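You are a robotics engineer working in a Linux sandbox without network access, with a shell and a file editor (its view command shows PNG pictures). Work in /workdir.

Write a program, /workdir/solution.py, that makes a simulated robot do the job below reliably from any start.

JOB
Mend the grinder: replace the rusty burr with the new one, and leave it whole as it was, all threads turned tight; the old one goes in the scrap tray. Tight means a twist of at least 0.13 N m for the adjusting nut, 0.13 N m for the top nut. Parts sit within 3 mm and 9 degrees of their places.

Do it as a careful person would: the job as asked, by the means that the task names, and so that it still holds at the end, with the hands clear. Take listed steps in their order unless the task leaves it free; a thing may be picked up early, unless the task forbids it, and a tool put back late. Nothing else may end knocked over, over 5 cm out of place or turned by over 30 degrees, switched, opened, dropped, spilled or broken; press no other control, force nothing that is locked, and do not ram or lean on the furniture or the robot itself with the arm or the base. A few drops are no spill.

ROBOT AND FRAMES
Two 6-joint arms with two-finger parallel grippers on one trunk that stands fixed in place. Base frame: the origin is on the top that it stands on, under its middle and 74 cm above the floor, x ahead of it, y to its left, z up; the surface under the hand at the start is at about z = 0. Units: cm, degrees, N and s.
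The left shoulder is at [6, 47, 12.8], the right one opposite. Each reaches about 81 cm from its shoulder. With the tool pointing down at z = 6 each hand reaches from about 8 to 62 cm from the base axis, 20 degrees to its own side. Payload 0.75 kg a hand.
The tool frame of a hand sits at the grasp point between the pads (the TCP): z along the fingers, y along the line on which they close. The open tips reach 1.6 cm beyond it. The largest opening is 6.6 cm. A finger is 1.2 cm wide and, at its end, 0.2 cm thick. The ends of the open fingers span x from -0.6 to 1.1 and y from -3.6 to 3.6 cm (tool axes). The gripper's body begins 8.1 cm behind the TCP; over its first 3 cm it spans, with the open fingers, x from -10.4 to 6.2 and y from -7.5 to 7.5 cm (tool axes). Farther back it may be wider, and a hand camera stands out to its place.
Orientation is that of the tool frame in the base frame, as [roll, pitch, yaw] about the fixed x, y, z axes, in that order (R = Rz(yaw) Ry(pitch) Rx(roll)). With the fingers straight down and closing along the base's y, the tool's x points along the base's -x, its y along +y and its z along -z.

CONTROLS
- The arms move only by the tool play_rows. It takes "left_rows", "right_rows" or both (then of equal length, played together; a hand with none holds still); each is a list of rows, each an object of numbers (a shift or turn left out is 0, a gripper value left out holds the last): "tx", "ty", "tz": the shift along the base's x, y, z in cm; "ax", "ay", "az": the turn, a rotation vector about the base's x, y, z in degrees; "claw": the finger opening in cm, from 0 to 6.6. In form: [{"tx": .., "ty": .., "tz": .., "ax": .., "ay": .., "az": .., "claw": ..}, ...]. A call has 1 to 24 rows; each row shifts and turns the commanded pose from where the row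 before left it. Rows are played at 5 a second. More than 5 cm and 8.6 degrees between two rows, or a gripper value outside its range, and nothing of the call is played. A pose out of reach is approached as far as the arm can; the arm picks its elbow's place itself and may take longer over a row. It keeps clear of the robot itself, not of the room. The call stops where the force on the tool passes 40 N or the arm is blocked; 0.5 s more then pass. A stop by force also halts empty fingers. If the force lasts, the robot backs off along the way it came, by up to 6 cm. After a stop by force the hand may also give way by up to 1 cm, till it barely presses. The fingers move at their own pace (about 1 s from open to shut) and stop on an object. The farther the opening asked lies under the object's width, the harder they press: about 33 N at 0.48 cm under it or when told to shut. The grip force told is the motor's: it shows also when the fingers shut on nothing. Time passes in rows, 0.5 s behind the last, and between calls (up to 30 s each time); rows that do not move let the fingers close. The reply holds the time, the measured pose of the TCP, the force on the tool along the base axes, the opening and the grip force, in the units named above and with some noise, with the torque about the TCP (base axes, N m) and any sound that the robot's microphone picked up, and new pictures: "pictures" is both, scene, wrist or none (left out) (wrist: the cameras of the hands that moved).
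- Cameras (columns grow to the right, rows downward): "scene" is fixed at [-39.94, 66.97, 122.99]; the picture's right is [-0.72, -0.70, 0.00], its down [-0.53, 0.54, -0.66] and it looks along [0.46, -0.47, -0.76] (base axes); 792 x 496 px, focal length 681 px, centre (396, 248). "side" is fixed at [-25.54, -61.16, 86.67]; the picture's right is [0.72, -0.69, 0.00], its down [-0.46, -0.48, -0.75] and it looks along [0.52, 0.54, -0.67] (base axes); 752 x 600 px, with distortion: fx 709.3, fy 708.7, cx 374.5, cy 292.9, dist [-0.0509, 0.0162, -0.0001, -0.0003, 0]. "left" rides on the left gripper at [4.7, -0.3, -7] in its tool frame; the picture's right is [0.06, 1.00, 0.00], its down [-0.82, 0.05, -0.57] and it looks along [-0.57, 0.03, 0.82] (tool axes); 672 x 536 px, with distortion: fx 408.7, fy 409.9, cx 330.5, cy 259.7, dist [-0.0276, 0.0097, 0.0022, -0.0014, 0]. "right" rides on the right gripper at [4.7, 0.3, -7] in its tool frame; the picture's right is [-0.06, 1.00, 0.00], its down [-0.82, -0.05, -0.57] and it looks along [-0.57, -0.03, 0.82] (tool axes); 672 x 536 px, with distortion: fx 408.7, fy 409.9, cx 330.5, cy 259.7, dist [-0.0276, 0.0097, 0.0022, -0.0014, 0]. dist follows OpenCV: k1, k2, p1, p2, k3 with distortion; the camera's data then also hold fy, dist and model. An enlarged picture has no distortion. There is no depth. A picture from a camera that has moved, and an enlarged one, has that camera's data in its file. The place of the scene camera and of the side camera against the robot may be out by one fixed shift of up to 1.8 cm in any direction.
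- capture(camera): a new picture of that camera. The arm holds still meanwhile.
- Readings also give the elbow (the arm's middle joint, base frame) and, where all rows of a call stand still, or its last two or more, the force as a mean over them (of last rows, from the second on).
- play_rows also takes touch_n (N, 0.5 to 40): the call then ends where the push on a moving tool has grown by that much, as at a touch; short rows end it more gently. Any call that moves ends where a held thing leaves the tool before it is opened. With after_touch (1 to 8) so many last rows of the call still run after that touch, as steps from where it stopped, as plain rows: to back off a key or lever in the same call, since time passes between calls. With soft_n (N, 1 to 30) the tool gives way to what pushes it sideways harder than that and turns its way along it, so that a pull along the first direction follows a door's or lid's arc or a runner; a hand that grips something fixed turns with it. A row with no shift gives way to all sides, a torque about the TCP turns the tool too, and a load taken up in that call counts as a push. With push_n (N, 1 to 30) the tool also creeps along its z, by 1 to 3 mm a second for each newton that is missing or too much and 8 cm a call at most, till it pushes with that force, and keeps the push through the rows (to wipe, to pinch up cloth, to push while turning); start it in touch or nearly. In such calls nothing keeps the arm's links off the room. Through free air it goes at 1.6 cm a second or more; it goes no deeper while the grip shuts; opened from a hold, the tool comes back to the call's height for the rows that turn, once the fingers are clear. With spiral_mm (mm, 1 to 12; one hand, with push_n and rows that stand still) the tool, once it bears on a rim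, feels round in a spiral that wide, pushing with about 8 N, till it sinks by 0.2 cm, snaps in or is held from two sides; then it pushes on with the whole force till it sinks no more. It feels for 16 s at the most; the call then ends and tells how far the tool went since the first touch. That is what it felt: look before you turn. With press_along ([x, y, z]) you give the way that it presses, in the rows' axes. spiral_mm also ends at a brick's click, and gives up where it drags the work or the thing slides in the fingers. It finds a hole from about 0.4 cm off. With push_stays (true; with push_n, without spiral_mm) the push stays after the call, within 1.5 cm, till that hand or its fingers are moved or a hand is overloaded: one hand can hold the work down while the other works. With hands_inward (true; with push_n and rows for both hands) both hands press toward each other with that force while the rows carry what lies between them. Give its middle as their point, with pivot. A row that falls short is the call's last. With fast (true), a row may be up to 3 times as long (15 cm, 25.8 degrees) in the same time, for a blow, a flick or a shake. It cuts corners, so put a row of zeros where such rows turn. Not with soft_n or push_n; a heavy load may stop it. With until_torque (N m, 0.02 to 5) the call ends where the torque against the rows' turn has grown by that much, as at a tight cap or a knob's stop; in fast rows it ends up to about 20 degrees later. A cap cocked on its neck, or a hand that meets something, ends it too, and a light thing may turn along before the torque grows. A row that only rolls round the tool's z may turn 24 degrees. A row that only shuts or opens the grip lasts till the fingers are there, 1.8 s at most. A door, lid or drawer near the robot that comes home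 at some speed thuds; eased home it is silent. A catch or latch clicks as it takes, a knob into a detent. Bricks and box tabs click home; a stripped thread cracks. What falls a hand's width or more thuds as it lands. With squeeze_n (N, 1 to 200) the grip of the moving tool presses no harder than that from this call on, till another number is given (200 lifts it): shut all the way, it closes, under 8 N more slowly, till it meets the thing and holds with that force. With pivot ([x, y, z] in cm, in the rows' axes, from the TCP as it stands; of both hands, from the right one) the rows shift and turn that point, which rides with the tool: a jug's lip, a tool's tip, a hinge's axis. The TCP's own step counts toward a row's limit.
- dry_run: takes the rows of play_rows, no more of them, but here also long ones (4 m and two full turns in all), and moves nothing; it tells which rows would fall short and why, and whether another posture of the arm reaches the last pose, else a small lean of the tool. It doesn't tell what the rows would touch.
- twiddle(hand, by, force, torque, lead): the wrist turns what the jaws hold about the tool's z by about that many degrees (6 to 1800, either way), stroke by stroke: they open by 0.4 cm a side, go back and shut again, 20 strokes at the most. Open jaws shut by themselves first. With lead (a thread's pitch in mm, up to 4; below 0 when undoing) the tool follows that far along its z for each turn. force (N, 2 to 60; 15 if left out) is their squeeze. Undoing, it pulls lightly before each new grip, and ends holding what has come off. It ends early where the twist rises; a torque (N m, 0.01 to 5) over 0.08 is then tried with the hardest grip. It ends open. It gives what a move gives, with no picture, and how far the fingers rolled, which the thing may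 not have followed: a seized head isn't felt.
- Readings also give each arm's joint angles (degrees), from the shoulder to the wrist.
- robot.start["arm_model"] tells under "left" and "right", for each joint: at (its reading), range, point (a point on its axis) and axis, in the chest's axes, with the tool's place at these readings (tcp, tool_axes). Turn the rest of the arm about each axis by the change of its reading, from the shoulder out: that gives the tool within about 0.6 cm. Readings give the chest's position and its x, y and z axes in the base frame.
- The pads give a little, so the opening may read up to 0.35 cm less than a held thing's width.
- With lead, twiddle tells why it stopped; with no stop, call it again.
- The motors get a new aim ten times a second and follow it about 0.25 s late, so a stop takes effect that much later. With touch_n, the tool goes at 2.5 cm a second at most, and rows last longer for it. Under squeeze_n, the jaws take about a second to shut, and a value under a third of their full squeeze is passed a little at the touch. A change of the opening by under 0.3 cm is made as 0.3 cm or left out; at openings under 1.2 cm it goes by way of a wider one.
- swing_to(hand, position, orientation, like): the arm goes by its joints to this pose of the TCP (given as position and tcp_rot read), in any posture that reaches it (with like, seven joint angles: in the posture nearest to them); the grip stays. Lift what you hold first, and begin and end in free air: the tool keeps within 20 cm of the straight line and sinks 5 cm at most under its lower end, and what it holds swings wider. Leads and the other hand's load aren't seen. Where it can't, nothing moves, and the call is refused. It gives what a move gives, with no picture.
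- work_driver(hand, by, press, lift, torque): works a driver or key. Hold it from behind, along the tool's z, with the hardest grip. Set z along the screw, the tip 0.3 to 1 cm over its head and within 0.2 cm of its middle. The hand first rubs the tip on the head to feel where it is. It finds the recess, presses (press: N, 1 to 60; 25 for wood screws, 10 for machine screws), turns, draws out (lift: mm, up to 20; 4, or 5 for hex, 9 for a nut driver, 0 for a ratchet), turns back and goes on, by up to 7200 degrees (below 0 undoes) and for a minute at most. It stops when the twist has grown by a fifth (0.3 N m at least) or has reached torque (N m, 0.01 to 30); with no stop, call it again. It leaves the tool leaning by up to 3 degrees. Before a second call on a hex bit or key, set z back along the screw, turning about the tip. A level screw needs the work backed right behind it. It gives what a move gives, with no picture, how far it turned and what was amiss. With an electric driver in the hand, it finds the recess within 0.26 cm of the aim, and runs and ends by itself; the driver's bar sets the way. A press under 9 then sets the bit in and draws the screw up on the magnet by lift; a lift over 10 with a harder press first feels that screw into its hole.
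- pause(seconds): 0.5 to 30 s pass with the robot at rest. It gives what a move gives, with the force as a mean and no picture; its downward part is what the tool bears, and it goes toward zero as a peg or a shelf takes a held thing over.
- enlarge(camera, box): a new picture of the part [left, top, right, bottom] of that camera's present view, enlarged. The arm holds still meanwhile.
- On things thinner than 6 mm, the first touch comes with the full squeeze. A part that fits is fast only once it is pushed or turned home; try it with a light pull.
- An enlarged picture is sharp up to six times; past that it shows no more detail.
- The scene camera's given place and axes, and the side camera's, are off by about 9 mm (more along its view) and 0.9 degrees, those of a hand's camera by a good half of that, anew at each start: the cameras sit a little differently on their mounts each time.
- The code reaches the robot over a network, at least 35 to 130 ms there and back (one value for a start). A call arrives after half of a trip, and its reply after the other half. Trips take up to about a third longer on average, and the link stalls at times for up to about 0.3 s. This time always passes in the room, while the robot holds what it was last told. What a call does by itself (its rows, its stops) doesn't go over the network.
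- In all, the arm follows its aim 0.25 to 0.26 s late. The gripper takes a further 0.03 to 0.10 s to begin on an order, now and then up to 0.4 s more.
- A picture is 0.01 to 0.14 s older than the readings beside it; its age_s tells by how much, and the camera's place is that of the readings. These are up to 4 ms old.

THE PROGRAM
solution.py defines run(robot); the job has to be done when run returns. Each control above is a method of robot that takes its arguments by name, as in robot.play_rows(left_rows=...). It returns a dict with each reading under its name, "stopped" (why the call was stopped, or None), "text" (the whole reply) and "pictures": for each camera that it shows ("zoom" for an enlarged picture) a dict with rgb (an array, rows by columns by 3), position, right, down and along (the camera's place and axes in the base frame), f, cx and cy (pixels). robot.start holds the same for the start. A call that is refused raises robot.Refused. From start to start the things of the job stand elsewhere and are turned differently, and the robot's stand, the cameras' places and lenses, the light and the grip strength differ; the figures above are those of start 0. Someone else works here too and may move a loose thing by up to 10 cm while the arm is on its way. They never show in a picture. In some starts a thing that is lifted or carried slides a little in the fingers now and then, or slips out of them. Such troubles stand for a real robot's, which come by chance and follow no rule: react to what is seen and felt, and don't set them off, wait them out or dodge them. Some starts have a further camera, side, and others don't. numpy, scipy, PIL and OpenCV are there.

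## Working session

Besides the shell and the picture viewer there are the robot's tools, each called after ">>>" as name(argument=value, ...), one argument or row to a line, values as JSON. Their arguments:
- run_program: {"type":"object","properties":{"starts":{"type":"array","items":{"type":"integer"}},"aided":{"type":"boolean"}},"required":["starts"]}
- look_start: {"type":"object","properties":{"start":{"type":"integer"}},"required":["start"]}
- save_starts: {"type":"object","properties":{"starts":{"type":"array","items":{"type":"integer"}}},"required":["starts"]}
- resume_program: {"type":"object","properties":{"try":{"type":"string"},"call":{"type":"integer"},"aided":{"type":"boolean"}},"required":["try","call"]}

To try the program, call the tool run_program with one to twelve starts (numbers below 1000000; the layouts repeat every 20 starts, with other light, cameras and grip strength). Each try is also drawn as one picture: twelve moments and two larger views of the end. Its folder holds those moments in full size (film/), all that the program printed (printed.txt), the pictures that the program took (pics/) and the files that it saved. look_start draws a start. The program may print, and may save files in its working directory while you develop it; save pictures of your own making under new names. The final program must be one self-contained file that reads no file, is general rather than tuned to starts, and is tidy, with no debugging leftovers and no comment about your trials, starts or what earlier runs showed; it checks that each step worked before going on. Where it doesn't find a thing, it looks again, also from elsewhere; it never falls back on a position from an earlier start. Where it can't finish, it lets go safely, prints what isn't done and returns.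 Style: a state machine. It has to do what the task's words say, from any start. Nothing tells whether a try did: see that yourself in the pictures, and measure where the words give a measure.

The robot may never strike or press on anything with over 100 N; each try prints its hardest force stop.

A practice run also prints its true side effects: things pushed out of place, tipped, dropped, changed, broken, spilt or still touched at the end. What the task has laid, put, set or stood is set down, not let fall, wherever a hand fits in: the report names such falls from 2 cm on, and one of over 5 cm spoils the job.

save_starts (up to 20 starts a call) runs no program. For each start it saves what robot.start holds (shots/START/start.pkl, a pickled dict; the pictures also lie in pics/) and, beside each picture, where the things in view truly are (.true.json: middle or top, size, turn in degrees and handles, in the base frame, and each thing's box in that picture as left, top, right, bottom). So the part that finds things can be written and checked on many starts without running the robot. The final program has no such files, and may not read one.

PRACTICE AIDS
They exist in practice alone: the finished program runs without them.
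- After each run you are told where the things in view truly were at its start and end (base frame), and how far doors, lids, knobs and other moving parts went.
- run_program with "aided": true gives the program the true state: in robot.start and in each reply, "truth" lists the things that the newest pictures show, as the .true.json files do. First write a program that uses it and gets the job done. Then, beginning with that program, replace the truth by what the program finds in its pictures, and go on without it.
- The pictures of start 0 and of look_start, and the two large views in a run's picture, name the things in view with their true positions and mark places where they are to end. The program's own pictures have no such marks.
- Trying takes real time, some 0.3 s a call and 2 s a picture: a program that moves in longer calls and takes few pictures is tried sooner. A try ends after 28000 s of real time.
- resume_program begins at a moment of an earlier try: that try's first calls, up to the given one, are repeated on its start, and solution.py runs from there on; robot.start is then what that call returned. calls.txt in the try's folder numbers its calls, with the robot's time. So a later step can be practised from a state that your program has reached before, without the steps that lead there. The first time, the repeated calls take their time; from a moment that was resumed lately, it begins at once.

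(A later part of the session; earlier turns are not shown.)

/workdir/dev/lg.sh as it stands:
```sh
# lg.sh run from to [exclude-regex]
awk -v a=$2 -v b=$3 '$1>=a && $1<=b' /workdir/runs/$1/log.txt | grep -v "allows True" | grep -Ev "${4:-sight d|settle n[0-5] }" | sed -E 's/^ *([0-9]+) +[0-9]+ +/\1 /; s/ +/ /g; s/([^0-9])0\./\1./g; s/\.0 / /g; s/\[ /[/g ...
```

```bash
cd /workdir; W=190 bash dev/lg.sh 033_start818 296 830 | cut -c1-190 | head -150
```

```text
296 ## laid top nut [34. 26.] tilt 68
298 == search crank
303 spot top nut r4 .8157894736842105 roll 0 [32.38 27.18 -.03] y-103 t d[-1.08 -3.17 -.03 -1.53] T[[31.7, 27.3] z y-129 t180] .82/38
303 -- search left grinder [31.03 5.44 255.65] T[[30.6, 5.4] z y-104 t0] 
303 == pick_up top nut
308 spot top nut r2 .6956521739130435 roll 0 [32.47 27.25 .26] y-102 t d[-.09 .08 .29 1.41] T[[31.7, 27.3] z y-129 t180] .70/46
316 creep to 1.55 [.07 .09 .63] Fz 1 2 2 1 Fxy [1. -.6] 
317 spot top nut r2 0 roll 0 [32.47 27.25 .26] y-102 t d[-. . . -.] T[[31.7, 27.3] z y-129 t180] .55/85
317 spot top nut r12 0 roll 0 [32.47 27.25 .26] y-102 t d[-. . . -.] T[[31.7, 27.3] z y-129 t180] .55/85
317 -- pick_up left Trouble('the top nut is not where it was') grinder [31.03 5.44 255.65] T[[30.6, 5.4] z y-104 t0] 
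317 == recover crank
341 creep to 22.19 [.02 .71 1.31] Fz -2 -4 -3 -3 -2 -3 -3 -2 -3 -3 -3 -2 -3 -3 -3 -3 -2 -2 -3 -2 -3 -2 Fxy [.5 -.6] 
341 -- recover left grinder [31.03 5.44 255.65] T[[30.6, 5.4] z y-104 t0] 
341 == take_stock crank
346 gauge crank 16.08 T[[29.7, 1.1] z15.2 y-104 t6] .85/102 .85/102
346 -- take_stock left grinder [31.02 5.47 255.65] T[[30.6, 5.4] z y-104 t0] 
346 == search crank
351 spot top nut r4 .7368421052631579 roll 0 [32.02 26.97 -.04] y-102 t d[.36 -.38 -.04 -.39] T[[31.7, 27.3] z y-129 t180] .74/38
351 -- search left grinder [31.02 5.47 255.65] T[[30.6, 5.4] z y-104 t0] 
351 == pick_up top nut
356 spot top nut r2 .6458333333333334 roll 0 [32.34 27.16 .27] y-102 t d[-.25 .27 .31 .18] T[[31.7, 27.3] z y-129 t180] .65/48
361 creep to 1.39 [.05 .08 .2] Fz 2 1 2 3 Fxy [.7 -.8] 
362 spot top nut r2 .632183908045977 roll 180 [32.19 27.42 .17] y-101 t d[-.22 -.2 -.1 .48] T[[31.7, 27.3] z y-129 t180] .63/87
362 -- pick_up left Trouble('the top nut has moved') grinder [31.02 5.47 255.65] T[[30.6, 5.4] z y-104 t0] 
362 == recover crank
386 creep to 22.42 [.11 .48 1.15] Fz -3 -4 -2 -3 -2 -2 -2 -3 -3 -2 -2 -2 -3 -2 -3 -3 -2 -2 -3 -2 -2 -2 Fxy [. .2] 
386 -- recover left grinder [31.02 5.47 255.65] T[[30.6, 5.4] z y-104 t0] 
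386 == take_stock crank
391 gauge crank 16.09 T[[29.7, 1.1] z15.2 y-104 t6] .94/144 .94/144
391 -- take_stock left grinder [31.04 5.44 255.67] T[[30.6, 5.4] z y-104 t0] 
391 == pick_up top nut
397 spot top nut r2 .9090909090909091 roll 180 [32.26 27.4 .3] y-99 t d[-. .07 .13 2.42] T[[31.7, 27.3] z y-129 t180] .91/55
404 creep to 1.87 [.05 .02 .4] Fz 2 2 2 2 Fxy [.2 -.9] 
405 spot top nut r2 .8571428571428571 roll 0 [32.3 27.42 .96] y-100 t d[-.03 .04 .66 -.86] T[[31.7, 27.3] z y-129 t180] .86/63
405 -- pick_up left Trouble('the top nut has moved') grinder [31.04 5.44 255.67] T[[30.6, 5.4] z y-104 t0] 
405 == recover crank
429 creep to 22.51 [.04 .65 .96] Fz -2 -3 -3 -3 -2 -3 -2 -4 -3 -3 -3 -2 -4 -2 -2 -3 -3 -2 -2 -2 -3 -2 Fxy [.5 -.3] 
429 -- recover left grinder [31.04 5.44 255.67] T[[30.6, 5.4] z y-104 t0] 
429 == take_stock crank
434 gauge crank 16.05 T[[29.7, 1.1] z15.2 y-104 t6] .90/93 .90/93
434 -- take_stock left grinder [31.07 5.42 255.64] T[[30.6, 5.4] z y-104 t0] 
434 == pick_up top nut
439 spot top nut r2 .8125 roll 0 [32.15 27.43 .93] y-102 t d[.02 -.15 -.03 -1.95] T[[31.7, 27.3] z y-129 t180] .81/48
444 creep to 2.09 [.05 .04 .56] Fz 2 1 2 2 Fxy [1.4 .4] 
445 spot top nut r2 .609375 roll 0 [32.25 27.4 .75] y-103 t d[.01 .1 -.18 -1.2] T[[31.7, 27.3] z y-129 t180] .61/64
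447 close w2.36 g33 F[.4 -.8 2.2] roll 38 
449 hold d[.03 -.01 -.04 1.07 .29 -.11] on [-21.66 -4.51 3.58] y1 t1 T[[31.6, 27.4] z2.9 y-129 t180] .71/45 .80/45
449 -- pick_up left grinder [31.07 5.42 255.64] T[[30.6, 5.4] z y-104 t0] 
454 ## laid top nut [30. 20.] tilt 69
456 == search crank
461 spot top nut r4 .8444444444444444 roll 90 [29.99 19.4 .04] y44 t d[.32 -1.05 .04 -162.9] T[[29.6, 19.3] z-.4 y-138 t90] .84/45
461 -- search left grinder [31.07 5.42 255.64] T[[30.6, 5.4] z y-104 t0] 
461 == pick_up top nut
466 spot top nut r2 .7258064516129032 roll 90 [30. 19.42 -.08] y42 t d[.02 .01 -.11 -1.48] T[[29.6, 19.3] z-.4 y-138 t90] .73/62
471 creep to 1.44 [.05 .1 .51] Fz 2 2 2 2 Fxy [.1 -.4] 
472 spot top nut r2 .7195121951219512 roll 90 [30. 19.44 .02] y40 t d[.02 .01 .09 -2.03] T[[29.6, 19.3] z-.4 y-138 t90] .72/82
474 close w2.41 g34 F[. -.5 1.3] roll -2 
475 hold d[-. . . -. . -.] on [-14.08 -5.38 4.01] y145 t89.4 T[[29.5, 19.5] z2.3 y-141 t91] 
475 -- pick_up left grinder [31.07 5.42 255.64] T[[30.6, 5.4] z y-104 t0] 
476 == park top nut
479 hold d[-. . . -. . -.] on [-15.16 -15.09 5.48] y14 t59.5 T[[19.0, 23.6] z4 y132 t59] 
487 creep False to 1.05 [.08 1.19 .64] Fz 2 0 1 2 2 4 12 Fxy [-.9 4.2] 
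492 creep to 4.02 [.05 .08 .89] Fz -3 -3 -3 Fxy [-.6 .2] 
492 -- park left grinder [31.07 5.42 255.64] T[[30.6, 5.4] z y-104 t0] 
492 == search crank
497 spot top nut r4 .8222222222222222 roll 90 [15.83 23.88 .03] y-69 t d[.11 -4.42 .03 20.41] T[[16.0, 23.8] z-.4 y20 t162] .82/45
497 -- search left grinder [31.07 5.42 255.64] T[[30.6, 5.4] z y-104 t0] 
497 == pick_up top nut
502 spot top nut r2 .926829268292683 roll 0 [16.2 24.08 .26] y-69 t d[-.06 .42 .23 .36] T[[16.0, 23.8] z-.4 y20 t162] .93/41
502 -- pick_up left grinder [31.07 5.42 255.64] T[[30.6, 5.4] z y-104 t0] 
502 == pick_up top nut
508 spot top nut r2 .625 roll 90 [16.15 23.8 .11] y-44 t d[.25 -.14 -.15 24.7] T[[16.0, 23.8] z-.4 y20 t162] .62/48
508 -- pick_up left grinder [31.07 5.42 255.64] T[[30.6, 5.4] z y-104 t0] 
508 == pick_up top nut
514 spot top nut r2 .7962962962962963 roll 180 [16.24 24.06 .07] y-43 t d[-.11 .24 -.04 1.09] T[[16.0, 23.8] z-.4 y20 t162] .80/54
514 -- pick_up left grinder [31.07 5.42 255.64] T[[30.6, 5.4] z y-104 t0] 
514 == pick_up top nut
521 spot top nut r2 .7804878048780488 roll 0 [16.27 24.04 .3] y-43 t d[.03 . .22 .05] T[[16.0, 23.8] z-.4 y20 t162] .78/41
521 -- pick_up left grinder [31.07 5.42 255.64] T[[30.6, 5.4] z y-104 t0] 
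521 == pick_up top nut
527 spot top nut r2 .6595744680851063 roll 90 [16.13 23.82 .16] y-46 t d[.05 -.25 -.14 -2.98] T[[16.0, 23.8] z-.4 y20 t162] .66/47
527 -- pick_up left grinder [31.07 5.42 255.64] T[[30.6, 5.4] z y-104 t0] 
527 == pick_up top nut
533 spot top nut r2 .7073170731707317 roll 0 [16.21 24.03 .27] y-46 t d[-.09 .19 .11 .59] T[[16.0, 23.8] z-.4 y20 t162] .71/41
533 -- pick_up left grinder [31.07 5.42 255.64] T[[30.6, 5.4] z y-104 t0] 
533 == pick_up top nut
539 spot top nut r2 .6458333333333334 roll 90 [16.11 23.84 .17] y-49 t d[.07 -.2 -.1 -3.06] T[[16.0, 23.8] z-.4 y20 t162] .65/48
539 -- pick_up left grinder [31.07 5.42 255.64] T[[30.6, 5.4] z y-104 t0] 
539 == pick_up top nut
545 spot top nut r2 .7857142857142857 roll 0 [16.2 24.07 .35] y-50 t d[-.12 .22 .18 -1.15] T[[16.0, 23.8] z-.4 y20 t162] .79/42
545 -- pick_up left grinder [31.07 5.42 255.64] T[[30.6, 5.4] z y-104 t0] 
545 == pick_up top nut
551 spot top nut r2 .6666666666666666 roll 90 [16.16 23.89 .38] y-46 t d[.11 -.15 .02 3.88] T[[16.0, 23.8] z-.4 y20 t162] .67/48
551 -- pick_up left grinder [31.07 5.42 255.64] T[[30.6, 5.4] z y-104 t0] 
551 == pick_up top nut
557 spot top nut r2 .8048780487804879 roll 0 [16.21 24.07 .46] y-47 t d[-.09 .16 .08 -.75] T[[16.0, 23.8] z-.4 y20 t162] .80/41
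557 -- pick_up left grinder [31.07 5.42 255.64] T[[30.6, 5.4] z y-104 t0] 
557 == pick_up top nut
563 spot top nut r2 .6041666666666666 roll 90 [16.17 23.94 .45] y-46 t d[.07 -.12 -. 1.1] T[[16.0, 23.8] z-.4 y20 t162] .60/48
563 -- pick_up left grinder [31.07 5.42 255.64] T[[30.6, 5.4] z y-104 t0] 
563 == pick_up top nut
569 spot top nut r2 .8536585365853658 roll 0 [16.22 24.07 .51] y-46 t d[-.05 .13 .06 -.42] T[[16.0, 23.8] z-.4 y20 t162] .85/41
569 -- pick_up left grinder [31.07 5.42 255.64] T[[30.6, 5.4] z y-104 t0] 
569 == pick_up top nut
575 spot top nut r2 .6041666666666666 roll 90 [16.16 23.97 .52] y-46 t d[.03 -.11 .01 .33] T[[16.0, 23.8] z-.4 y20 t162] .60/48
575 -- pick_up left grinder [31.07 5.42 255.64] T[[30.6, 5.4] z y-104 t0] 
575 == pick_up top nut
581 spot top nut r2 .8780487804878049 roll 0 [16.22 24.07 .56] y-46 t d[-.03 .11 .03 -.24] T[[16.0, 23.8] z-.4 y20 t162] .88/41
581 -- pick_up left grinder [31.07 5.42 255.64] T[[30.6, 5.4] z y-104 t0] 
581 == pick_up top nut
587 spot top nut r2 .625 roll 90 [16.18 23.96 .58] y-45 t d[.05 -.1 .02 1.2] T[[16.0, 23.8] z-.4 y20 t162] .62/48
587 -- pick_up left grinder [31.07 5.42 255.64] T[[30.6, 5.4] z y-104 t0] 
587 == pick_up top nut
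593 spot top nut r2 .8292682926829268 roll 0 [16.24 24.07 .6] y-45 t d[-.04 .13 .02 -.44] T[[16.0, 23.8] z-.4 y20 t162] .83/41
593 -- pick_up left grinder [31.07 5.42 255.64] T[[30.6, 5.4] z y-104 t0] 
593 == pick_up top nut
599 spot top nut r2 .6666666666666666 roll 90 [16.2 24.01 .53] y-65 t d[.01 -.08 -.07 -19.66] T[[16.0, 23.8] z-.4 y20 t162] .67/48
599 -- pick_up left grinder [31.07 5.42 255.64] T[[30.6, 5.4] z y-104 t0] 
599 == pick_up top nut
605 spot top nut r2 .975609756097561 roll 0 [16.2 24.1 .48] y-63 t d[-.08 .04 -.05 1.31] T[[16.0, 23.8] z-.4 y20 t162] .98/41
605 -- pick_up left grinder [31.07 5.42 255.64] T[[30.6, 5.4] z y-104 t0] 
605 == pick_up top nut
611 spot top nut r2 .6041666666666666 roll 90 [16.18 23.91 .48] y-40 t d[.16 -.11 .01 23.4] T[[16.0, 23.8] z-.4 y20 t162] .60/48
611 -- pick_up left grinder [31.07 5.42 255.64] T[[30.6, 5.4] z y-104 t0] 
611 == pick_up top nut
617 spot top nut r2 .7804878048780488 roll 0 [16.22 24.03 .45] y-40 t d[-.04 .12 -.03 -.01] T[[16.0, 23.8] z-.4 y20 t162] .78/41
617 -- pick_up left grinder [31.07 5.42 255.64] T[[30.6, 5.4] z y-104 t0] 
617 == pick_up top nut
623 spot top nut r2 .6595744680851063 roll 90 [16.16 23.83 .22] y-41 t d[.09 -.19 -.23 -1.28] T[[16.0, 23.8] z-.4 y20 t162] .66/47
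623 -- pick_up left grinder [31.07 5.42 255.64] T[[30.6, 5.4] z y-104 t0] 
623 == pick_up top nut
629 spot top nut r2 .7407407407407407 roll 180 [16.22 24.04 .02] y-42 t d[-.1 .2 -.2 -.32] T[[16.0, 23.8] z-.4 y20 t162] .74/54
629 -- pick_up left grinder [31.07 5.42 255.64] T[[30.6, 5.4] z y-104 t0] 
629 == pick_up top nut
636 spot top nut r2 .8095238095238095 roll 0 [16.28 24.04 .3] y-42 t d[.04 .05 .28 -.81] T[[16.0, 23.8] z-.4 y20 t162] .81/42
636 -- pick_up left grinder [31.07 5.42 255.64] T[[30.6, 5.4] z y-104 t0] 
636 == pick_up top nut
642 spot top nut r2 .6382978723404256 roll 90 [16.16 23.85 .2] y-47 t d[.04 -.23 -.1 -4.06] T[[16.0, 23.8] z-.4 y20 t162] .64/47
642 -- pick_up left grinder [31.07 5.42 255.64] T[[30.6, 5.4] z y-104 t0] 
642 == pick_up top nut
648 spot top nut r2 .7962962962962963 roll 180 [16.21 24.09 .01] y-45 t d[-.14 .2 -.18 1.07] T[[16.0, 23.8] z-.4 y20 t162] .80/54
648 -- pick_up left grinder [31.07 5.42 255.64] T[[30.6, 5.4] z y-104 t0] 
648 == pick_up top nut
655 spot top nut r2 .7592592592592593 roll 180 [16.29 24. -.06] y-45 t d[.12 -. -.08 .35] T[[16.0, 23.8] z-.4 y20 t162] .76/54
660 creep to 1.38 [.05 .15 .3] Fz 2 2 2 2 Fxy [.5 .] 
661 spot top nut r2 .6097560975609756 roll 180 [16.32 24. .01] y-45 t d[.03 .02 .07 .15] T[[16.0, 23.8] z-.4 y20 t162] .61/82
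666 close w2.57 g33 F[2.8 -1.8 -.1] roll 54 
667 hold d[. . -. -. . .] on [-14.51 -18.92 4.93] y60 t.5 T[[16.0, 24.1] z2.5 y24 t164] 
667 -- pick_up left grinder [31.07 5.42 255.64] T[[30.6, 5.4] z y-104 t0] 
668 == park top nut
```

```bash
cd /workdir; cat src/b_model.py
```

```text
# ---------------------------------------------------------------- shapes

PAINT = dict(table=(175, 163, 130), wood=(115, 70, 38), red=(150, 42, 34), iron=(52, 51, 50), brass=(135, 95, 20),
             blue=(62, 86, 94), steel=(140, 135, 120), rust=(105, 62, 36), green=(62, 98, 58), black=(24, 23, 20))

# A convex piece. Its outline counts with that weight; a crease shows even against its own paint.
# A shape is a list of them from the bottom up.
Solid = namedtuple('Solid', 'name paint points weight crease', defaults=(1.0, False))


class Part(NamedTuple):
    """A part of the grinder."""
    shape: list
    seat: float             # the height of its foot on the shaft
    height: float
    width: float            # where it is gripped
    tips: float             # the height of the fingertips on it
    period: int = 0         # the turn after which it fits again; 0 if it fits at any
    pitch: float = 0.0
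    thread: float = 0.0     # the length of its thread
    twist: float = 0.0      # N m with which it is done up: about as it was, and under what the pads bear on it
    droop: float = 0.0      # how far it tips while it is loose on the shaft
    rolls: tuple = ()       # the angles about its x axis at which it can come to lie after a fall
    handle: tuple = ()      # the point by which it is taken then
    sure: float = 0.88      # the share of its outline that tells it from everything else in a picture


def lathe(*profile, at=(0, 0)):
    """Points of a turned shape from (radius, z) pairs."""
    ring = np.array([heading(a) for a in np.arange(0, 360, 5.0)])
    return np.concatenate([np.c_[r * ring + at, np.full(len(ring), z)] for r, z in profile])


def block(*profile, corner=0.0):
    """Points of a square shape from (half width, z) pairs."""
    angles = np.add.outer(np.arange(4) * 90.0, np.linspace(0, 90, 5) if corner else [45.0])
    return np.array([[*((half - corner) * np.sign(heading(row.mean())) + corner * heading(a)), z]
                     for half, z in profile for row in angles for a in row])


def placed(solids, T):
    return [solid._replace(points=apply(T, solid.points)) for solid in solids]


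def radius_of(solids):
    return max(norm(solid.points[:, :2], axis=1).max() for solid in solids)


def fingers(opening):
    shape = np.array([(0.85, 0.2, 1.6), (0.85, -0.012, 1.6), (-0.12, -0.015, 1.6), (2.1, 2.9, -4.6),
                      (-2.95, 0.78, -6.1), (-1, 4, -6.1)]) + (0, opening / 2, 0)
    return [Solid('finger', 'black', shape * (1, side, 1)) for side in (1, -1)]


def burr_shape(paint):
    return [Solid('foot', paint, lathe((1.71, 0)), 0.3, True),
            Solid('cone', paint, lathe((1.71, 0), (1.71, 0.3), (1.25, 1.75)), 0.3),
            Solid('neck', paint, lathe((1.25, 1.75), (1.25, 3.6)), 0.5),
            Solid('face', paint, lathe((1.25, 3.6)), 1, True),
            Solid('hole', 'black', block((0.68, 3.6)), 1, True)]


def crank_shape():
    x = np.linspace(1.1, 7.9, 10)
    y = 0.71 * np.sin((x - 1.27) / 7.2 * 2 * np.pi)
    across = [0.56 * heading(90 + np.degrees(np.arctan(slope))) for slope in np.gradient(y, x)]
    cuts = [[(*(p + side * d), z) for side in (-1, 1) for z in (0, 0.33)] for p, d in zip(np.c_[x, y], across)]
    return [*[Solid('arm', 'iron', np.array(a + b)) for a, b in zip(cuts, cuts[1:])],
            Solid('arm', 'iron', lathe((0.98, 0), (0.98, 0.33), at=(8.5, 0))),
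            Solid('hub', 'iron', lathe((1.3, 0), (1.3, 1.4))),
            Solid('hole', 'black', block((0.44, 1.4)), 1, True),
            Solid('stem', 'wood', lathe((0.55, 0.3), (0.65, 1.9), at=(8.5, 0)), 0),
            Solid('knob', 'wood', lathe((0.8, 1.7), (1.27, 2.14), (1.27, 3.28), (0.8, 3.7), at=(8.5, 0)))]


def ring_shape(paint, radius, height, hole):
    return [Solid('wall', paint, lathe((radius, 0), (radius, height)), 0.5),
            Solid('face', paint, lathe((radius, height)), 1, True), hole]


PARTS = {
    'rusty burr': Part(burr_shape('rust'), 8.2, 3.6, 2.5, 2.35, 90, rolls=(98,), handle=(0, 0, 2.9)),
    'burr': Part(burr_shape('steel'), 8.2, 3.6, 2.5, 2.35, 90, rolls=(98,), handle=(0, 0, 2.9)),
    'cover': Part([Solid('dome', 'red', lathe((5, 0.55), (5, 0.79), (3.9, 1.66), (3, 2.2))),
                   Solid('boss', 'red', lathe((1.575, 2.25), (1.575, 3.65)), 0.4, True),
                   Solid('hole', 'steel', lathe((0.655, 3.7)), 1, True)], 10.3, 3.7, 3.15, 2.6),
    'adjusting nut': Part(ring_shape('brass', 2.09, 1.1, Solid('hole', 'brass', lathe((0.66, 1.1)), 1, True)),
                          14.0, 1.1, 4.2, 0.2, pitch=0.175, thread=1.1, twist=0.26),
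    'collar': Part(ring_shape('blue', 1.4, 0.9, Solid('hole', 'black', block((0.44, 0.9)), 1, True)),
                   15.1, 0.9, 2.8, 0.22, 90),
    'crank': Part(crank_shape(), 16.0, 1.4, 2.6, 0.3, 360, droop=5.5, rolls=(86, -86), handle=(8.5, 0, 2.7)),
    'top nut': Part([Solid('hole', 'black', lathe((0.35, -0.01)), 1, True),
                     Solid('cap', 'brass', lathe((1.22, 0), (1.22, 1.28), (0.98, 1.76), (0.45, 1.99)))],
                    17.4, 2.0, 2.5, 0.3, pitch=0.1, thread=0.6, twist=0.195, rolls=(90, 125, 180), handle=(0, 0, 0.8))}
UPPER_PARTS = ['cover', 'adjusting nut', 'collar', 'crank', 'top nut']
TRAY = [Solid('tray', 'green', block((5.2, 0), (5.5, 1.6), (5.5, 2.2), corner=1.2))]
THINGS = {**PARTS, 'tray': Part(TRAY, 0, 2.2, 11, 0, 90, sure=0.62)}
TRAY_FLOOR = 0.4
GUIDED = 18.2       # a part whose foot is under this height has to be in line with the shaft
CLEAR = 19.1        # and one whose foot is this high is off it
BODY = [Solid('foot', 'wood', block((6.69, 0.1), (6.69, 1.05), corner=0.25)),
        Solid('box', 'wood', block((5.75, 0.9), (5.75, 6.6)), 0),
        Solid('plate', 'wood', block((6.36, 6.85), (6.36, 7.34), corner=0.25)),
        Solid('throat', 'iron', lathe((3, 7.4), (4.8, 10)), 0),
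        Solid('hopper', 'iron', lathe((5, 10), (5, 10.8))),
        Solid('bowl', 'black', lathe((4.635, 10.8)), 1, True)]
TRUNK = [Solid('trunk', 'iron', lathe((radius, top), at=(x, 0))) for x, radius, top in
         ((0, 5, 5), (0, 3.2, 13), (-1, 2, 60))]


def grounded(solids, pose):
    """The pose, raised or lowered till the solids touch the table."""
    return raised(pose, -min(solid.points[:, 2].min() for solid in placed(solids, pose)))


def rolled(name, roll):
    """The pose of a thing that lies on the table, rolled over by that angle."""
    thing = THINGS[name]
    return grounded(thing.shape, frame(turn=(roll, 0, 0)) @ upright(0, 0, -thing.height / 2)) if roll else np.eye(4)


def shaft_above(z):
    """What shows of the shaft over that height."""
    sections = [('big square', block, 0.6, 8.6, 11.6, 0), ('thread', lathe, 0.6, 11.8, 14.85, 1),
                ('square', block, 0.4, 15.0, 17.27, 0.5), ('tip', lathe, 0.3, 17.4, 18.5, 1)]
    return [Solid(name, 'steel', form((half, max(low, z)), (half, high)), weight)
            for name, form, half, low, high, weight in sections if high > z + 0.1]


def grinder_shape(stack, unsure=None):
    """The grinder with parts at these heights on its shaft. Only what is sure to be in place counts for its outline."""
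    solids, top = list(BODY), 0
    for name, height in stack.items():
        for solid in placed(PARTS[name].shape, upright(0, 0, height)):
            loose = name == unsure or solid.name in ('arm', 'knob', 'foot', 'cone')
            solids += [] if solid.name == 'hole' else [solid._replace(weight=0 if loose else solid.weight)]
        top = height + PARTS[name].height
    return solids + shaft_above(top)


def columns(solids):
    """The room that solids take up on the table, as points with the height of their tops."""
    points = []
    for solid in solids:
        rim = cv2.convexHull(solid.points[:, :2].astype(np.float32))
        grid = lattice(rim[:, 0].mean(0), np.ptp(rim[:, 0], axis=0).max() / 2, 0.8)
        inside = [point for point in grid if cv2.pointPolygonTest(rim, point.tolist(), False) > 0]
        points += [(*point, solid.points[:, 2].max()) for point in [*rim[::3, 0], *inside]]
    return np.array(points)
```

```bash
cd /workdir; for d in runs/02[2-9]_* runs/03*; do if [ -f $d/log.txt ]; then n=$(grep -n -E "left the tool|not held as it should" $d/log.txt | head -3 | cut -d: -f1); for k in $n; do echo "$d: $(sed -n ${k}p $d/log.txt | cut -c1-60) | $(tail -n +$k $d/log.txt | grep -m1 ' spot ' | sed -E 's/ +/ /g; s/ r[0-9.]+ .*T\[/ T[/' | cut -c1-90)"; done; fi; done
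```

```text
runs/022_start13:  435  595 -- lift_off right Trouble('the right arm did not g | 
runs/022_start2: 1260 1408 -- screw_on left Trouble('the left arm did not get | 1311 1460 spot tray T[[33.5, -12.2] z0 y-135.0 tNone] 0.81/96
runs/022_start3:  430  658 -- park left Trouble('the left arm did not get thr |  458 683 spot adjusting nut T[[2.0, 16.2] z0.0 y177.0 t0] 1.00/36
runs/023_start14:  721  769 -- fit_on left Trouble('the left arm did not get t |  733 783 spot adjusting nut T[[28.5, 34.8] z0.0 y-106.0 t180] 0.77/36
runs/023_start8:  142  211 -- unscrew right Trouble('the right arm did not ge |  270 348 spot top nut T[[13.2, -14.0] z0.0 y-14.0 t0] 0.86/63
runs/023_start8:  505  607 -- lift_off right Trouble('the right arm did not g |  572 660 spot adjusting nut T[[21.0, -26.2] z0.0 y171.0 t0] 0.82/161
runs/023_start8: 1444 1545 -- pick_up right Trouble('the right arm did not ge | 1475 1571 spot top nut T[[12.9, -14.3] z0.0 y-10.0 t0] 0.94/18
runs/023_start9:  156  269 -- park left Trouble('the left arm did not get thr |  166 279 spot top nut T[[-17.0, 12.4] z0.0 y123.0 t0] 0.31/16
runs/023_start9:  713  843 -- pick_up left Trouble('the left arm did not get  |  743 873 spot cover T[[16.2, -3.8] z0.0 y-178.0 t0] 0.98/97
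runs/024_start108:  280  468 -- unscrew right Trouble('the right arm did not ge |  408 610 spot top nut T[[5.0, -21.7] z-0.1 y4.0 t90] 0.86/21
runs/024_start108:  324  515 -- unscrew right Trouble('the right arm did not ge |  408 610 spot top nut T[[5.0, -21.7] z-0.1 y4.0 t90] 0.86/21
runs/024_start108:  573  859 -- pick_up left Trouble('the top nut is not held a |  605 894 spot top nut T[[7.0, -17.5] z-0.2 y180.0 t90] 0.95/19
runs/025_start115:  640 1031 -- unscrew left Trouble('the left arm did not get  |  718 1107 spot top nut T[[44.9, 40.2] z-0.2 y67.0 t90] -
runs/026_start210:  257  304 -- park left Trouble('the left arm did not get thr |  314 348 spot collar T[[8.6, 13.9] z0.0 y-136.0 t0] 0.99/110
runs/026_start210:  428  489 -- unscrew left Trouble('the left arm did not get  |  523 576 spot adjusting nut T[[22.7, 25.5] z0.0 y-151.0 t0] 0.84/152
runs/026_start210:  637  665 -- lift_off left Trouble('the left arm did not get |  738 739 spot rusty burr T[[14.3, -2.2] z0.0 y-135.0 t0] 0.98/134
runs/026_start212: 1364 1272 -- fit_on left Trouble('the left arm did not get t | 1383 1289 spot crank T[[2.9, 23.8] z0.0 y-131.0 t0] 0.92/155
runs/027_start300: 1066 1081 -- fit_on left Trouble('the left arm did not get t | 1083 1096 spot crank T[[7.6, 23.7] z-0.2 y-21.0 t86] 0.88/132
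runs/027_start300: 1410 1535 -- park left Trouble('the left arm did not get thr | 1422 1543 spot crank T[[-5.5, 33.2] z-0.1 y-48.0 t88] 0.50/48
runs/029_start406:  766  818 -- pick_up left Trouble('the adjusting nut is not  |  798 843 spot adjusting nut T[[18.2, 21.7] z0.0 y-101.0 t0] -
runs/029_start407:  253  316 -- park left Trouble('the left arm did not get thr |  277 335 spot collar T[[27.7, 26.2] z0.0 y-133.0 t0] 0.97/61
runs/029_start408:  413  500 -- unscrew right Trouble('the right arm did not ge |  502 590 spot adjusting nut T[[38.9, -32.4] z0.0 y-120.0 t0] 0.85/146
runs/029_start408:  536  620 -- lift_off right Trouble('the right arm did not g |  658 730 spot cover T[[51.4, -16.5] z0.0 y-92.0 t0] 1.00/206
runs/031_start606:  654  708 -- scrap right Trouble('the right arm did not get  |  681 743 spot rusty burr T[[10.2, -6.3] z0.0 y-98.0 t0] 0.97/99
runs/032_start704:  551  601 -- pick_up right Trouble('the right arm did not ge |  586 644 spot rusty burr T[[18.2, -4.7] z0.0 y176.0 t0] 0.97/98
runs/032_start708:   79  109 -- unscrew right Trouble('the right arm did not ge |  212 249 spot top nut T[[13.4, -14.1] z0.0 y-14.0 t0] 0.84/62
runs/032_start708:  410  463 -- unscrew right Trouble('the right arm did not ge |  508 553 spot adjusting nut T[[21.0, -26.3] z0.0 y-123.0 t0] 0.81/160
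runs/032_start717:  230  286 -- park left Trouble('the left arm did not get thr |  264 312 spot collar T[[2.3, 14.3] z0.0 y-136.0 t0] 0.97/63
runs/033_start811:  264  377 -- unscrew left Trouble('the left arm did not get  |  333 449 spot top nut T[[35.0, 18.4] z0.0 y-134.0 t0] -
```

```bash
cd /workdir; cat dev/pv.py; python dev/pv.py 3 520 033_start818:303 033_start818:317 033_start818:445 033_start818:497 033_start818:502 033_start818:661
```

```text
# python dev/pv.py cols w run:n ...
import sys; sys.path.insert(0,'/workdir/dev')
from gm import *
ims=[];C={}
for a in sys.argv[3:]:
    run,n=a.split(':'); L=C.setdefault(run,None) or load('/workdir/runs/'+run); C[run]=L
    p=list(L[int(n)][3]['pictures'].values())[0]; ims.append(draw(View(pic(p)),None))
sheet(ims,int(sys.argv[1]),int(sys.argv[2]))
```

View /workdir/v/a.jpg

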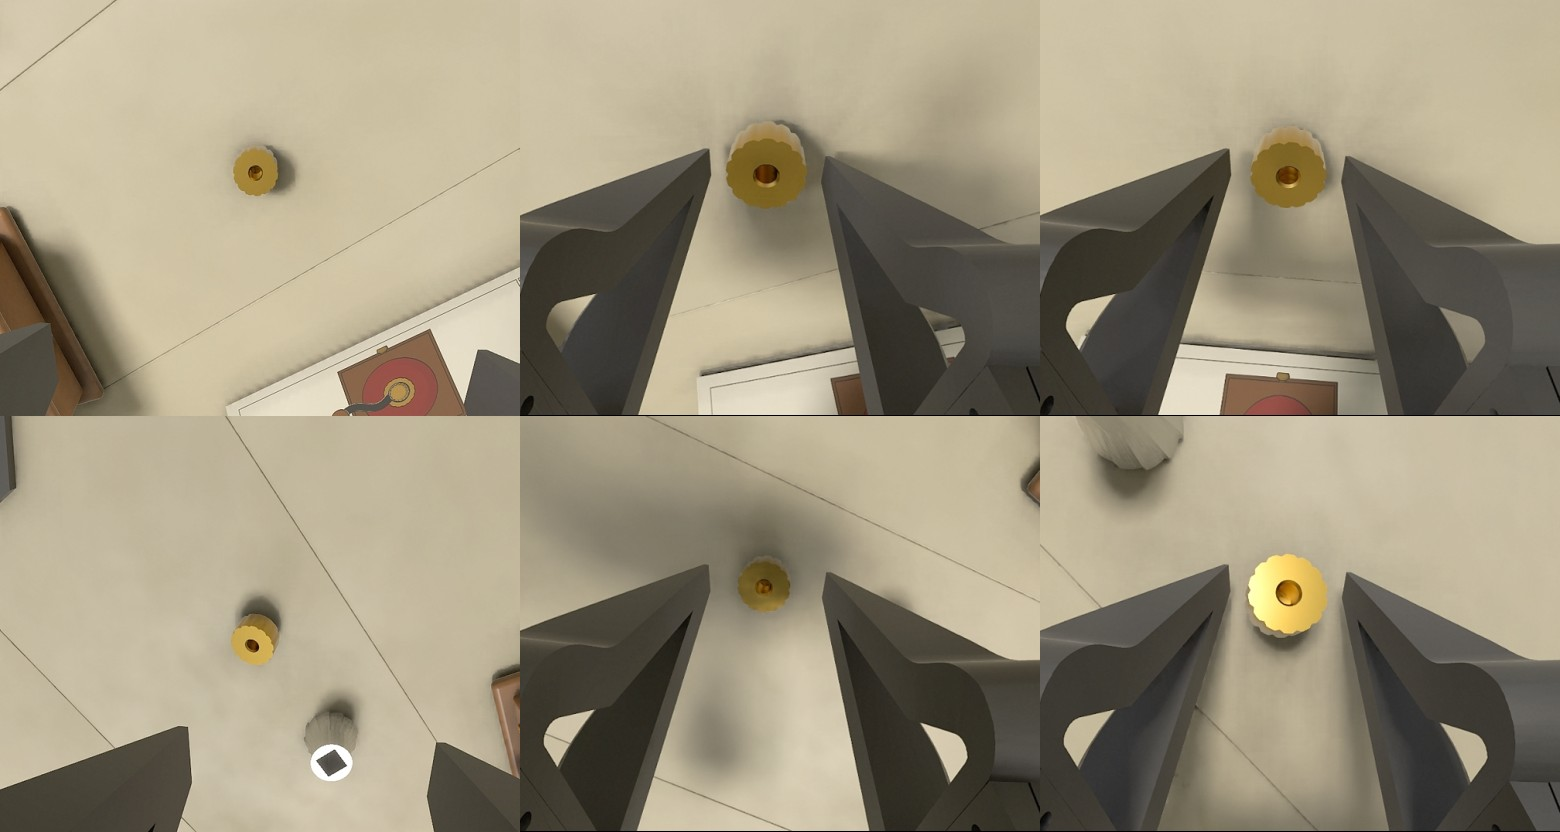

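```bash
cd /workdir; cat src/c_vision.py
```

```text
# ---------------------------------------------------------------- outline tracking

def log_colour(rgb):
    """Brightness and two hue channels; shading and colour cast only add to them."""
    r, g, b = np.moveaxis(np.log(np.asarray(rgb, np.float32) + 10), -1, 0)
    return np.stack([(r + g + b) / 4, 1.6 * (r - g), 1.1 * (g - b)], -1)


class View:
    """An undistorted picture with its pinhole camera and the camera's pose as read."""

    def __init__(self, picture):
        rgb = np.ascontiguousarray(picture['rgb'])
        self.size = np.array(rgb.shape[1::-1])
        self.f = picture['f']
        self.centre = np.array([picture['cx'], picture['cy']]) - 0.5
        if 'dist' in picture:
            ideal = np.array([[self.f, 0, self.centre[0]], [0, self.f, self.centre[1]], [0, 0, 1]])
            real = ideal.copy()
            real[1, 1] = picture['fy']
            maps = cv2.initUndistortRectifyMap(real, np.array(picture['dist'], float), None, ideal,
                                               rgb.shape[1::-1], cv2.CV_32FC1)
            rgb = cv2.remap(rgb, *maps, cv2.INTER_CUBIC, borderMode=cv2.BORDER_REPLICATE)
        self.rgb = rgb.astype(np.float32)
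        u, _, v = np.linalg.svd(np.c_[picture['right'], picture['down'], picture['along']])
        self.read = np.eye(4)
        self.read[:3, :3] = u @ v
        self.read[:3, 3] = picture['position']
        self.levels = {}

    def project(self, points):
        """Pixels of points given in the camera's frame."""
        return self.f * points[..., :2] / np.maximum(points[..., 2:], 0.3) + self.centre

    def inside(self, pixels, margin=0):
        return np.all((pixels >= margin) & (pixels <= self.size - 1 - margin), -1)

    def sample(self, pixels):
        p = pixels.astype(np.float32)
        return cv2.remap(self.rgb, p[..., 0], p[..., 1], cv2.INTER_LINEAR, borderMode=cv2.BORDER_REPLICATE)

    def box_round(self, point, half):
        """A box of the picture's shape, half as high as that, round a point given in the camera's frame."""
        half = self.size * min(half / self.size[1], 0.5)
        middle = np.clip(self.project(point), half, self.size - half)
        return [int(edge) for edge in (*(middle - half), *(middle + half))]

    def on_level(self, camera, pixels, z):
        """Where the rays through the pixels meet the level z, for that camera pose."""
        p = np.asarray(pixels, float)
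        rays = np.concatenate([(p - self.centre) / self.f, np.ones_like(p[..., :1])], -1) @ camera[:3, :3].T
        return camera[:3, 3] + rays * (z - camera[2, 3]) / np.minimum(rays[..., 2:], -1e-3)

    def reduced(self, scale):
        """At that scale: the colours, less the cast that the table shows, and the edges across eight directions."""
        if scale not in self.levels:
            small = cv2.resize(self.rgb, None, fx=scale, fy=scale, interpolation=cv2.INTER_AREA)
            colour = cv2.GaussianBlur(log_colour(small).astype(np.float32), (0, 0), 0.9)
            down, right = np.gradient(colour, axis=(0, 1))
            total = np.hypot(norm(down, axis=2), norm(right, axis=2)) + 1e-6
            slopes = [norm(c * right + s * down, axis=2) for c, s in map(heading, np.arange(8) * 22.5)]
            edges = [cv2.dilate(d / (d + 0.02) * (d / total) ** 6, np.ones((2, 2))) for d in slopes]
            casts = np.r_[(colour - log_colour(PAINT['table'])).reshape(-1, 3), np.zeros((1, 3))]
            cast = np.median(casts[norm(casts * (0.5, 1, 1), axis=1) < 0.3], 0)
            self.levels = {scale: (colour - cast, np.array(edges, np.float32))}
        return self.levels[scale]


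def back_to_front(shape, pose):
    """The solids of a body with that pose in the camera. Its level faces do not show from the side."""
    elevation = -pose[:3, 2] @ pose[:3, 3] / norm(pose[:3, 3])
    shown = [solid for solid in shape if np.ptp(solid.points[:, 2]) or not -0.2 < elevation < 0.5]
    return shown if elevation > 0 else shown[::-1]


class Outline:
    """Points on the visible outlines of bodies, each given as (solids, pose in the camera), back to front."""

    def __init__(self, view, bodies, traced=None, spacing=5.0):
        solids = [(b, solid) for b, body in enumerate(bodies) for solid in back_to_front(*body)]
        layers = np.zeros(view.size[::-1], np.uint8)
        samples = []
        for k, (b, solid) in enumerate(solids):
            seen = apply(bodies[b][1], solid.points)
            pixels = view.project(seen)
            hull = cv2.convexHull(pixels.astype(np.float32), returnPoints=False)[:, 0]
            cv2.fillConvexPoly(layers, np.round(pixels[hull] * 8).astype(np.int32), k + 1, shift=3)
            if not solid.weight or (traced is not None and b not in traced):
                continue
            after = np.roll(hull, -1)
            along = pixels[after] - pixels[hull]
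            length = norm(along, axis=1) + 1e-9
            ends = np.cumsum(length)
            arc = np.arange(spacing / 2, ends[-1], spacing)
            e = np.searchsorted(ends, arc)
            i, j, t = hull[e], after[e], 1 - (ends[e] - arc) / length[e]
            at = pixels[i] + t[:, None] * along[e]
            t = t * seen[i, 2] / (t * seen[i, 2] + (1 - t) * seen[j, 2])
            points = solid.points[i] + t[:, None] * (solid.points[j] - solid.points[i])
            normal = np.c_[along[e, 1], -along[e, 0]] / length[e, None]
            samples.append(np.c_[np.full(len(e), k), points, at, normal, i, j, t][view.inside(at, 5)])
        rows = np.concatenate(samples) if samples else np.zeros((0, 11))
        own, at, normal = rows[:, 0].astype(int) + 1, rows[:, 4:6], rows[:, 6:8]

        def layer(offset):
            p = np.clip(np.round(at + offset * normal).astype(int), 0, view.size - 1)
            return layers[p[:, 1], p[:, 0]]

        paints = log_colour([PAINT['table']] + [PAINT[s.paint] for _, s in solids])
        step = paints[layer(2.5)] - paints[own]
        crease = np.array([False] + [s.crease for _, s in solids])[own]
        keep = (layer(-1.5) <= own) & (layer(-3.5) <= own) & (layer(2.5) < own) & (layer(4) < own)
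        keep &= crease | (norm(step, axis=1) > 0.05)
        own, rows = own[keep] - 1, rows[keep]
        self.view, self.layers, self.solids, self.rows = view, layers, solids, rows
        self.points, self.pixels, self.normal, self.step = rows[:, 1:4], rows[:, 4:6], rows[:, 6:8], step[keep]
        self.body = np.array([b for b, _ in solids])[own]
        self.weight = np.array([s.weight for _, s in solids], float)[own]
        self.paint = np.array([s.paint for _, s in solids])[own]

    def search(self, reach):
        """Offset along its normal of the likeliest colour edge for each point, and the edge's quality (0 to 1)."""
        count = len(self.pixels)
        if not count:
            return np.zeros(0), np.zeros(0)
        offsets = np.arange(-reach - 3, reach + 3.01, 0.5)
        line = self.pixels[:, None] + offsets[None, :, None] * self.normal[:, None]
        tangent = self.normal[:, None, ::-1] * [1, -1]
        profile = np.mean([self.view.sample(line + s * tangent) for s in (-2, -1, 0, 1, 2)], 0)
        slope = ndimage.gaussian_filter1d(profile, 1.8, axis=1, order=1) * 2
        change = ndimage.gaussian_filter1d(log_colour(profile), 1.8, axis=1, order=1) * 2
        strength = norm(change, axis=2)
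        size = norm(self.step, axis=1)
        agree = np.einsum('nkc,nc->nk', change, self.step) / (strength * size[:, None] + 1e-6)
        trust = np.clip(size / 0.7, 0, 1)[:, None]
        strength *= 1 - trust + trust * np.clip(0.25 + agree, 0, 1)
        strength *= self.view.inside(line, 1)
        score = np.sqrt(strength) * np.exp(-0.5 * (offsets / (1.2 * reach)) ** 2)
        peak = np.zeros(score.shape, bool)
        peak[:, 6:-6] = (strength[:, 6:-6] >= strength[:, 5:-7]) & (strength[:, 6:-6] > strength[:, 7:-5])
        best = np.clip(np.argmax(score * peak, 1), 6, len(offsets) - 7)
        n = np.arange(count)
        quality = np.clip((strength[n, best] - 0.012) / 0.04, 0, 1) * peak[n, best]
        window = best[:, None] + np.arange(-4, 5)
        ridge = np.einsum('nkc,nc->nk', slope[n[:, None], window], slope[n, best])
        top = 1 + np.argmax(ridge[:, 1:-1], 1)
        a, b, c = (ridge[n, top + d] for d in (-1, 0, 1))
        fine = np.clip(0.5 * (a - c) / np.minimum(a - 2 * b + c, -1e-6), -1, 1)
        return offsets[best + top - 4] + 0.5 * fine, quality


class Fit:
    """A body's pose in the camera, fitted to edges about a guess with that covariance in the body's axes."""

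    def __init__(self, view, solids, guess, covariance, reach, behind=(), before=()):
        prior = inv(covariance)
        self.view, self.solids, self.pose, self.support = view, solids, guess, 0.0
        self.outline, self.hit = None, np.zeros(0, bool)
        self.information = np.zeros((6, 6))
        state = np.zeros(6)
        reaches = [reach]
        while reaches[-1] > 3:
            reaches.append(max(3, reaches[-1] * 0.6))
        for reach in reaches + [2.5]:
            outline = Outline(view, [*behind, (solids, self.pose), *before], traced=[len(behind)])
            if len(outline.pixels) < 8:
                return
            offset, quality = outline.search(reach)
            target = outline.pixels + offset[:, None] * outline.normal

            def misfit(x):
                seen = view.project(apply(guess @ frame(x[:3], x[3:]), outline.points))
                return np.sum((seen - target) * outline.normal, 1)

            slopes = jacobian(misfit, state)
            noise = max(1.5, reach / 2)
            for scale in np.array([0.6, 0.4, 0.3, 0.25, 0.2]) * reach:
                miss = misfit(state)
                weight = outline.weight * quality / (1 + (miss / scale) ** 2) / noise ** 2
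                information = slopes.T @ (weight[:, None] * slopes)
                state = state - np.linalg.solve(information + prior, slopes.T @ (weight * miss) + prior @ state)
            self.pose = guess @ frame(state[:3], state[3:])
        self.outline, self.information = outline, information
        self.hit = (np.abs(misfit(state)) < 1.0 + view.f / 1000) & (quality > 0.2)
        self.support = float(np.average(self.hit, weights=outline.weight))

    @property
    def shown(self):
        """The share of the outline that nothing hides."""
        return len(self.hit) / (len(Outline(self.view, [(self.solids, self.pose)]).pixels) + 1)

    @property
    def tint(self):
        """How much of the hue of its paints the picture has inside the hindmost body: about 1, or about 0."""
        if self.outline is None:
            return 0.0
        paints = [PAINT[solid.paint] for body, solid in self.outline.solids if body == 0]
        layers, table = self.outline.layers, log_colour(PAINT['table'])
        inside = (layers > 0) & (layers <= len(paints))
        seen = (log_colour(self.view.rgb[inside]) - table)[:, 1:]
        due = (log_colour(paints) - table)[layers[inside] - 1, 1:]
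        return np.sum(seen * due + 0.025) / (np.sum(due * due + 0.025) + 1e-6)


def likeness(colour, paint):
    """From 0 for the table's colour to 1 for the paint's."""
    away, off = (norm((colour - log_colour(PAINT[name])) * (0.5, 1, 1), axis=-1) for name in ('table', paint))
    return away / (away + off + 0.05)


def sweep(view, camera, solids, centre, reach, yaws, before, stance=np.eye(4)):
    """The likeliest poses for solids in that stance within reach of the centre, best first, from a grid search."""
    to_camera, size = inv(camera), radius_of(solids)
    middle = (0, 0, np.mean([solid.points[:, 2].mean() for solid in placed(solids, stance)]))
    covered = Outline(view, before, traced=[]).layers > 0
    tile = reach / (2 * int(reach / (0.4 * abs(camera[2, 3] - centre[2] - middle[2])) + 0.5) + 1)
    tiles = []
    for anchor in lattice(centre[:2], reach - tile, 2 * tile):
        seen = apply(to_camera, np.r_[anchor, centre[2]] + middle)
        if 3 < seen[2] < 65 and view.inside(view.project(seen), -10):
            tiles.append((2.0 ** -max(0, int(np.log2(size / 30 * view.f / seen[2]))), seen[2], anchor))
    found = []
    for scale, depth, anchor in sorted(tiles, key=lambda t: t[0]):
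        colour, edges = view.reduced(scale)
        step = 2 * depth / (view.f * scale)
        shifts = lattice((0, 0), tile, step)
        for yaw in yaws:
            pose = upright(*anchor, centre[2], yaw) @ stance
            outline = Outline(view, [(solids, to_camera @ pose)], spacing=3 / scale)
            if len(outline.pixels) < 12:
                continue
            pixels = view.project(apply(to_camera @ pose, outline.points) + (shifts @ to_camera[:3, :2].T)[:, None])
            column, row = np.moveaxis(np.clip(pixels, 0, view.size - 1).astype(int), -1, 0)
            weight = outline.weight * (view.inside(pixels) & ~covered[row, column])
            limit = np.array(colour.shape[1::-1]) - 1
            on, within = (np.clip((pixels + 0.5) * scale - d * outline.normal, 0, limit).astype(int) for d in (0, 2))
            direction = np.round(np.degrees(np.arctan2(*outline.normal.T[::-1])) / 22.5).astype(int) % 8
            score = edges[direction, on[..., 1], on[..., 0]]
            for paint in np.unique(outline.paint):
                own = outline.paint == paint
                score[:, own] += likeness(colour[within[:, own, 1], within[:, own, 0]], paint)
            score = (score * weight).sum(1) / np.maximum(weight.sum(1), 0.6 * outline.weight.sum())
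            found.append((score.max(), shifted(pose, (*shifts[score.argmax()], 0))))
    poses = []
    for _, pose in sorted(found, key=lambda f: -f[0]):
        if all(norm(apply(pose, (size, 0, 0)) - apply(other, (size, 0, 0))) > size / 3 for other in poses):
            poses.append(pose)
    return poses


def light(colours):
    return likeness(colours, 'black') < 0.35


def off_table(colours):
    """How these colours differ from that of the table, which most of the light ones show."""
    return colours - np.median([log_colour(PAINT['table']), *colours[light(colours)]], 0)


def red_patches(view, camera, level):
    """The area and the middle of each red patch, taken to lie on that level."""
    colour = log_colour(cv2.GaussianBlur(view.rgb, (0, 0), 1.5))
    mask = (colour[..., 1] / 1.6 - colour[..., 2] / 1.1 > 0.3).astype(np.uint8)
    count, labels = cv2.connectedComponents(cv2.morphologyEx(mask, cv2.MORPH_OPEN, np.ones((3, 3))))
    patches = []
    for label in range(1, count):
        hull = cv2.convexHull(np.argwhere(labels == label)[:, ::-1].astype(np.float32))[:, 0]
        patch = cv2.moments(view.on_level(camera, hull, level)[:, :2].astype(np.float32))
        patches += [(patch['m00'], np.array([patch['m10'], patch['m01']]) / patch['m00'])] if patch['m00'] > 1 else []
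    return patches


def best(fits, least=8):
    """The best supported of the fits that rest on enough outline points, or None."""
    return max((fit for fit in fits if len(fit.hit) >= least), key=lambda fit: fit.support, default=None)


def sound(fit, support):
    return fit is not None and fit.support >= support
```

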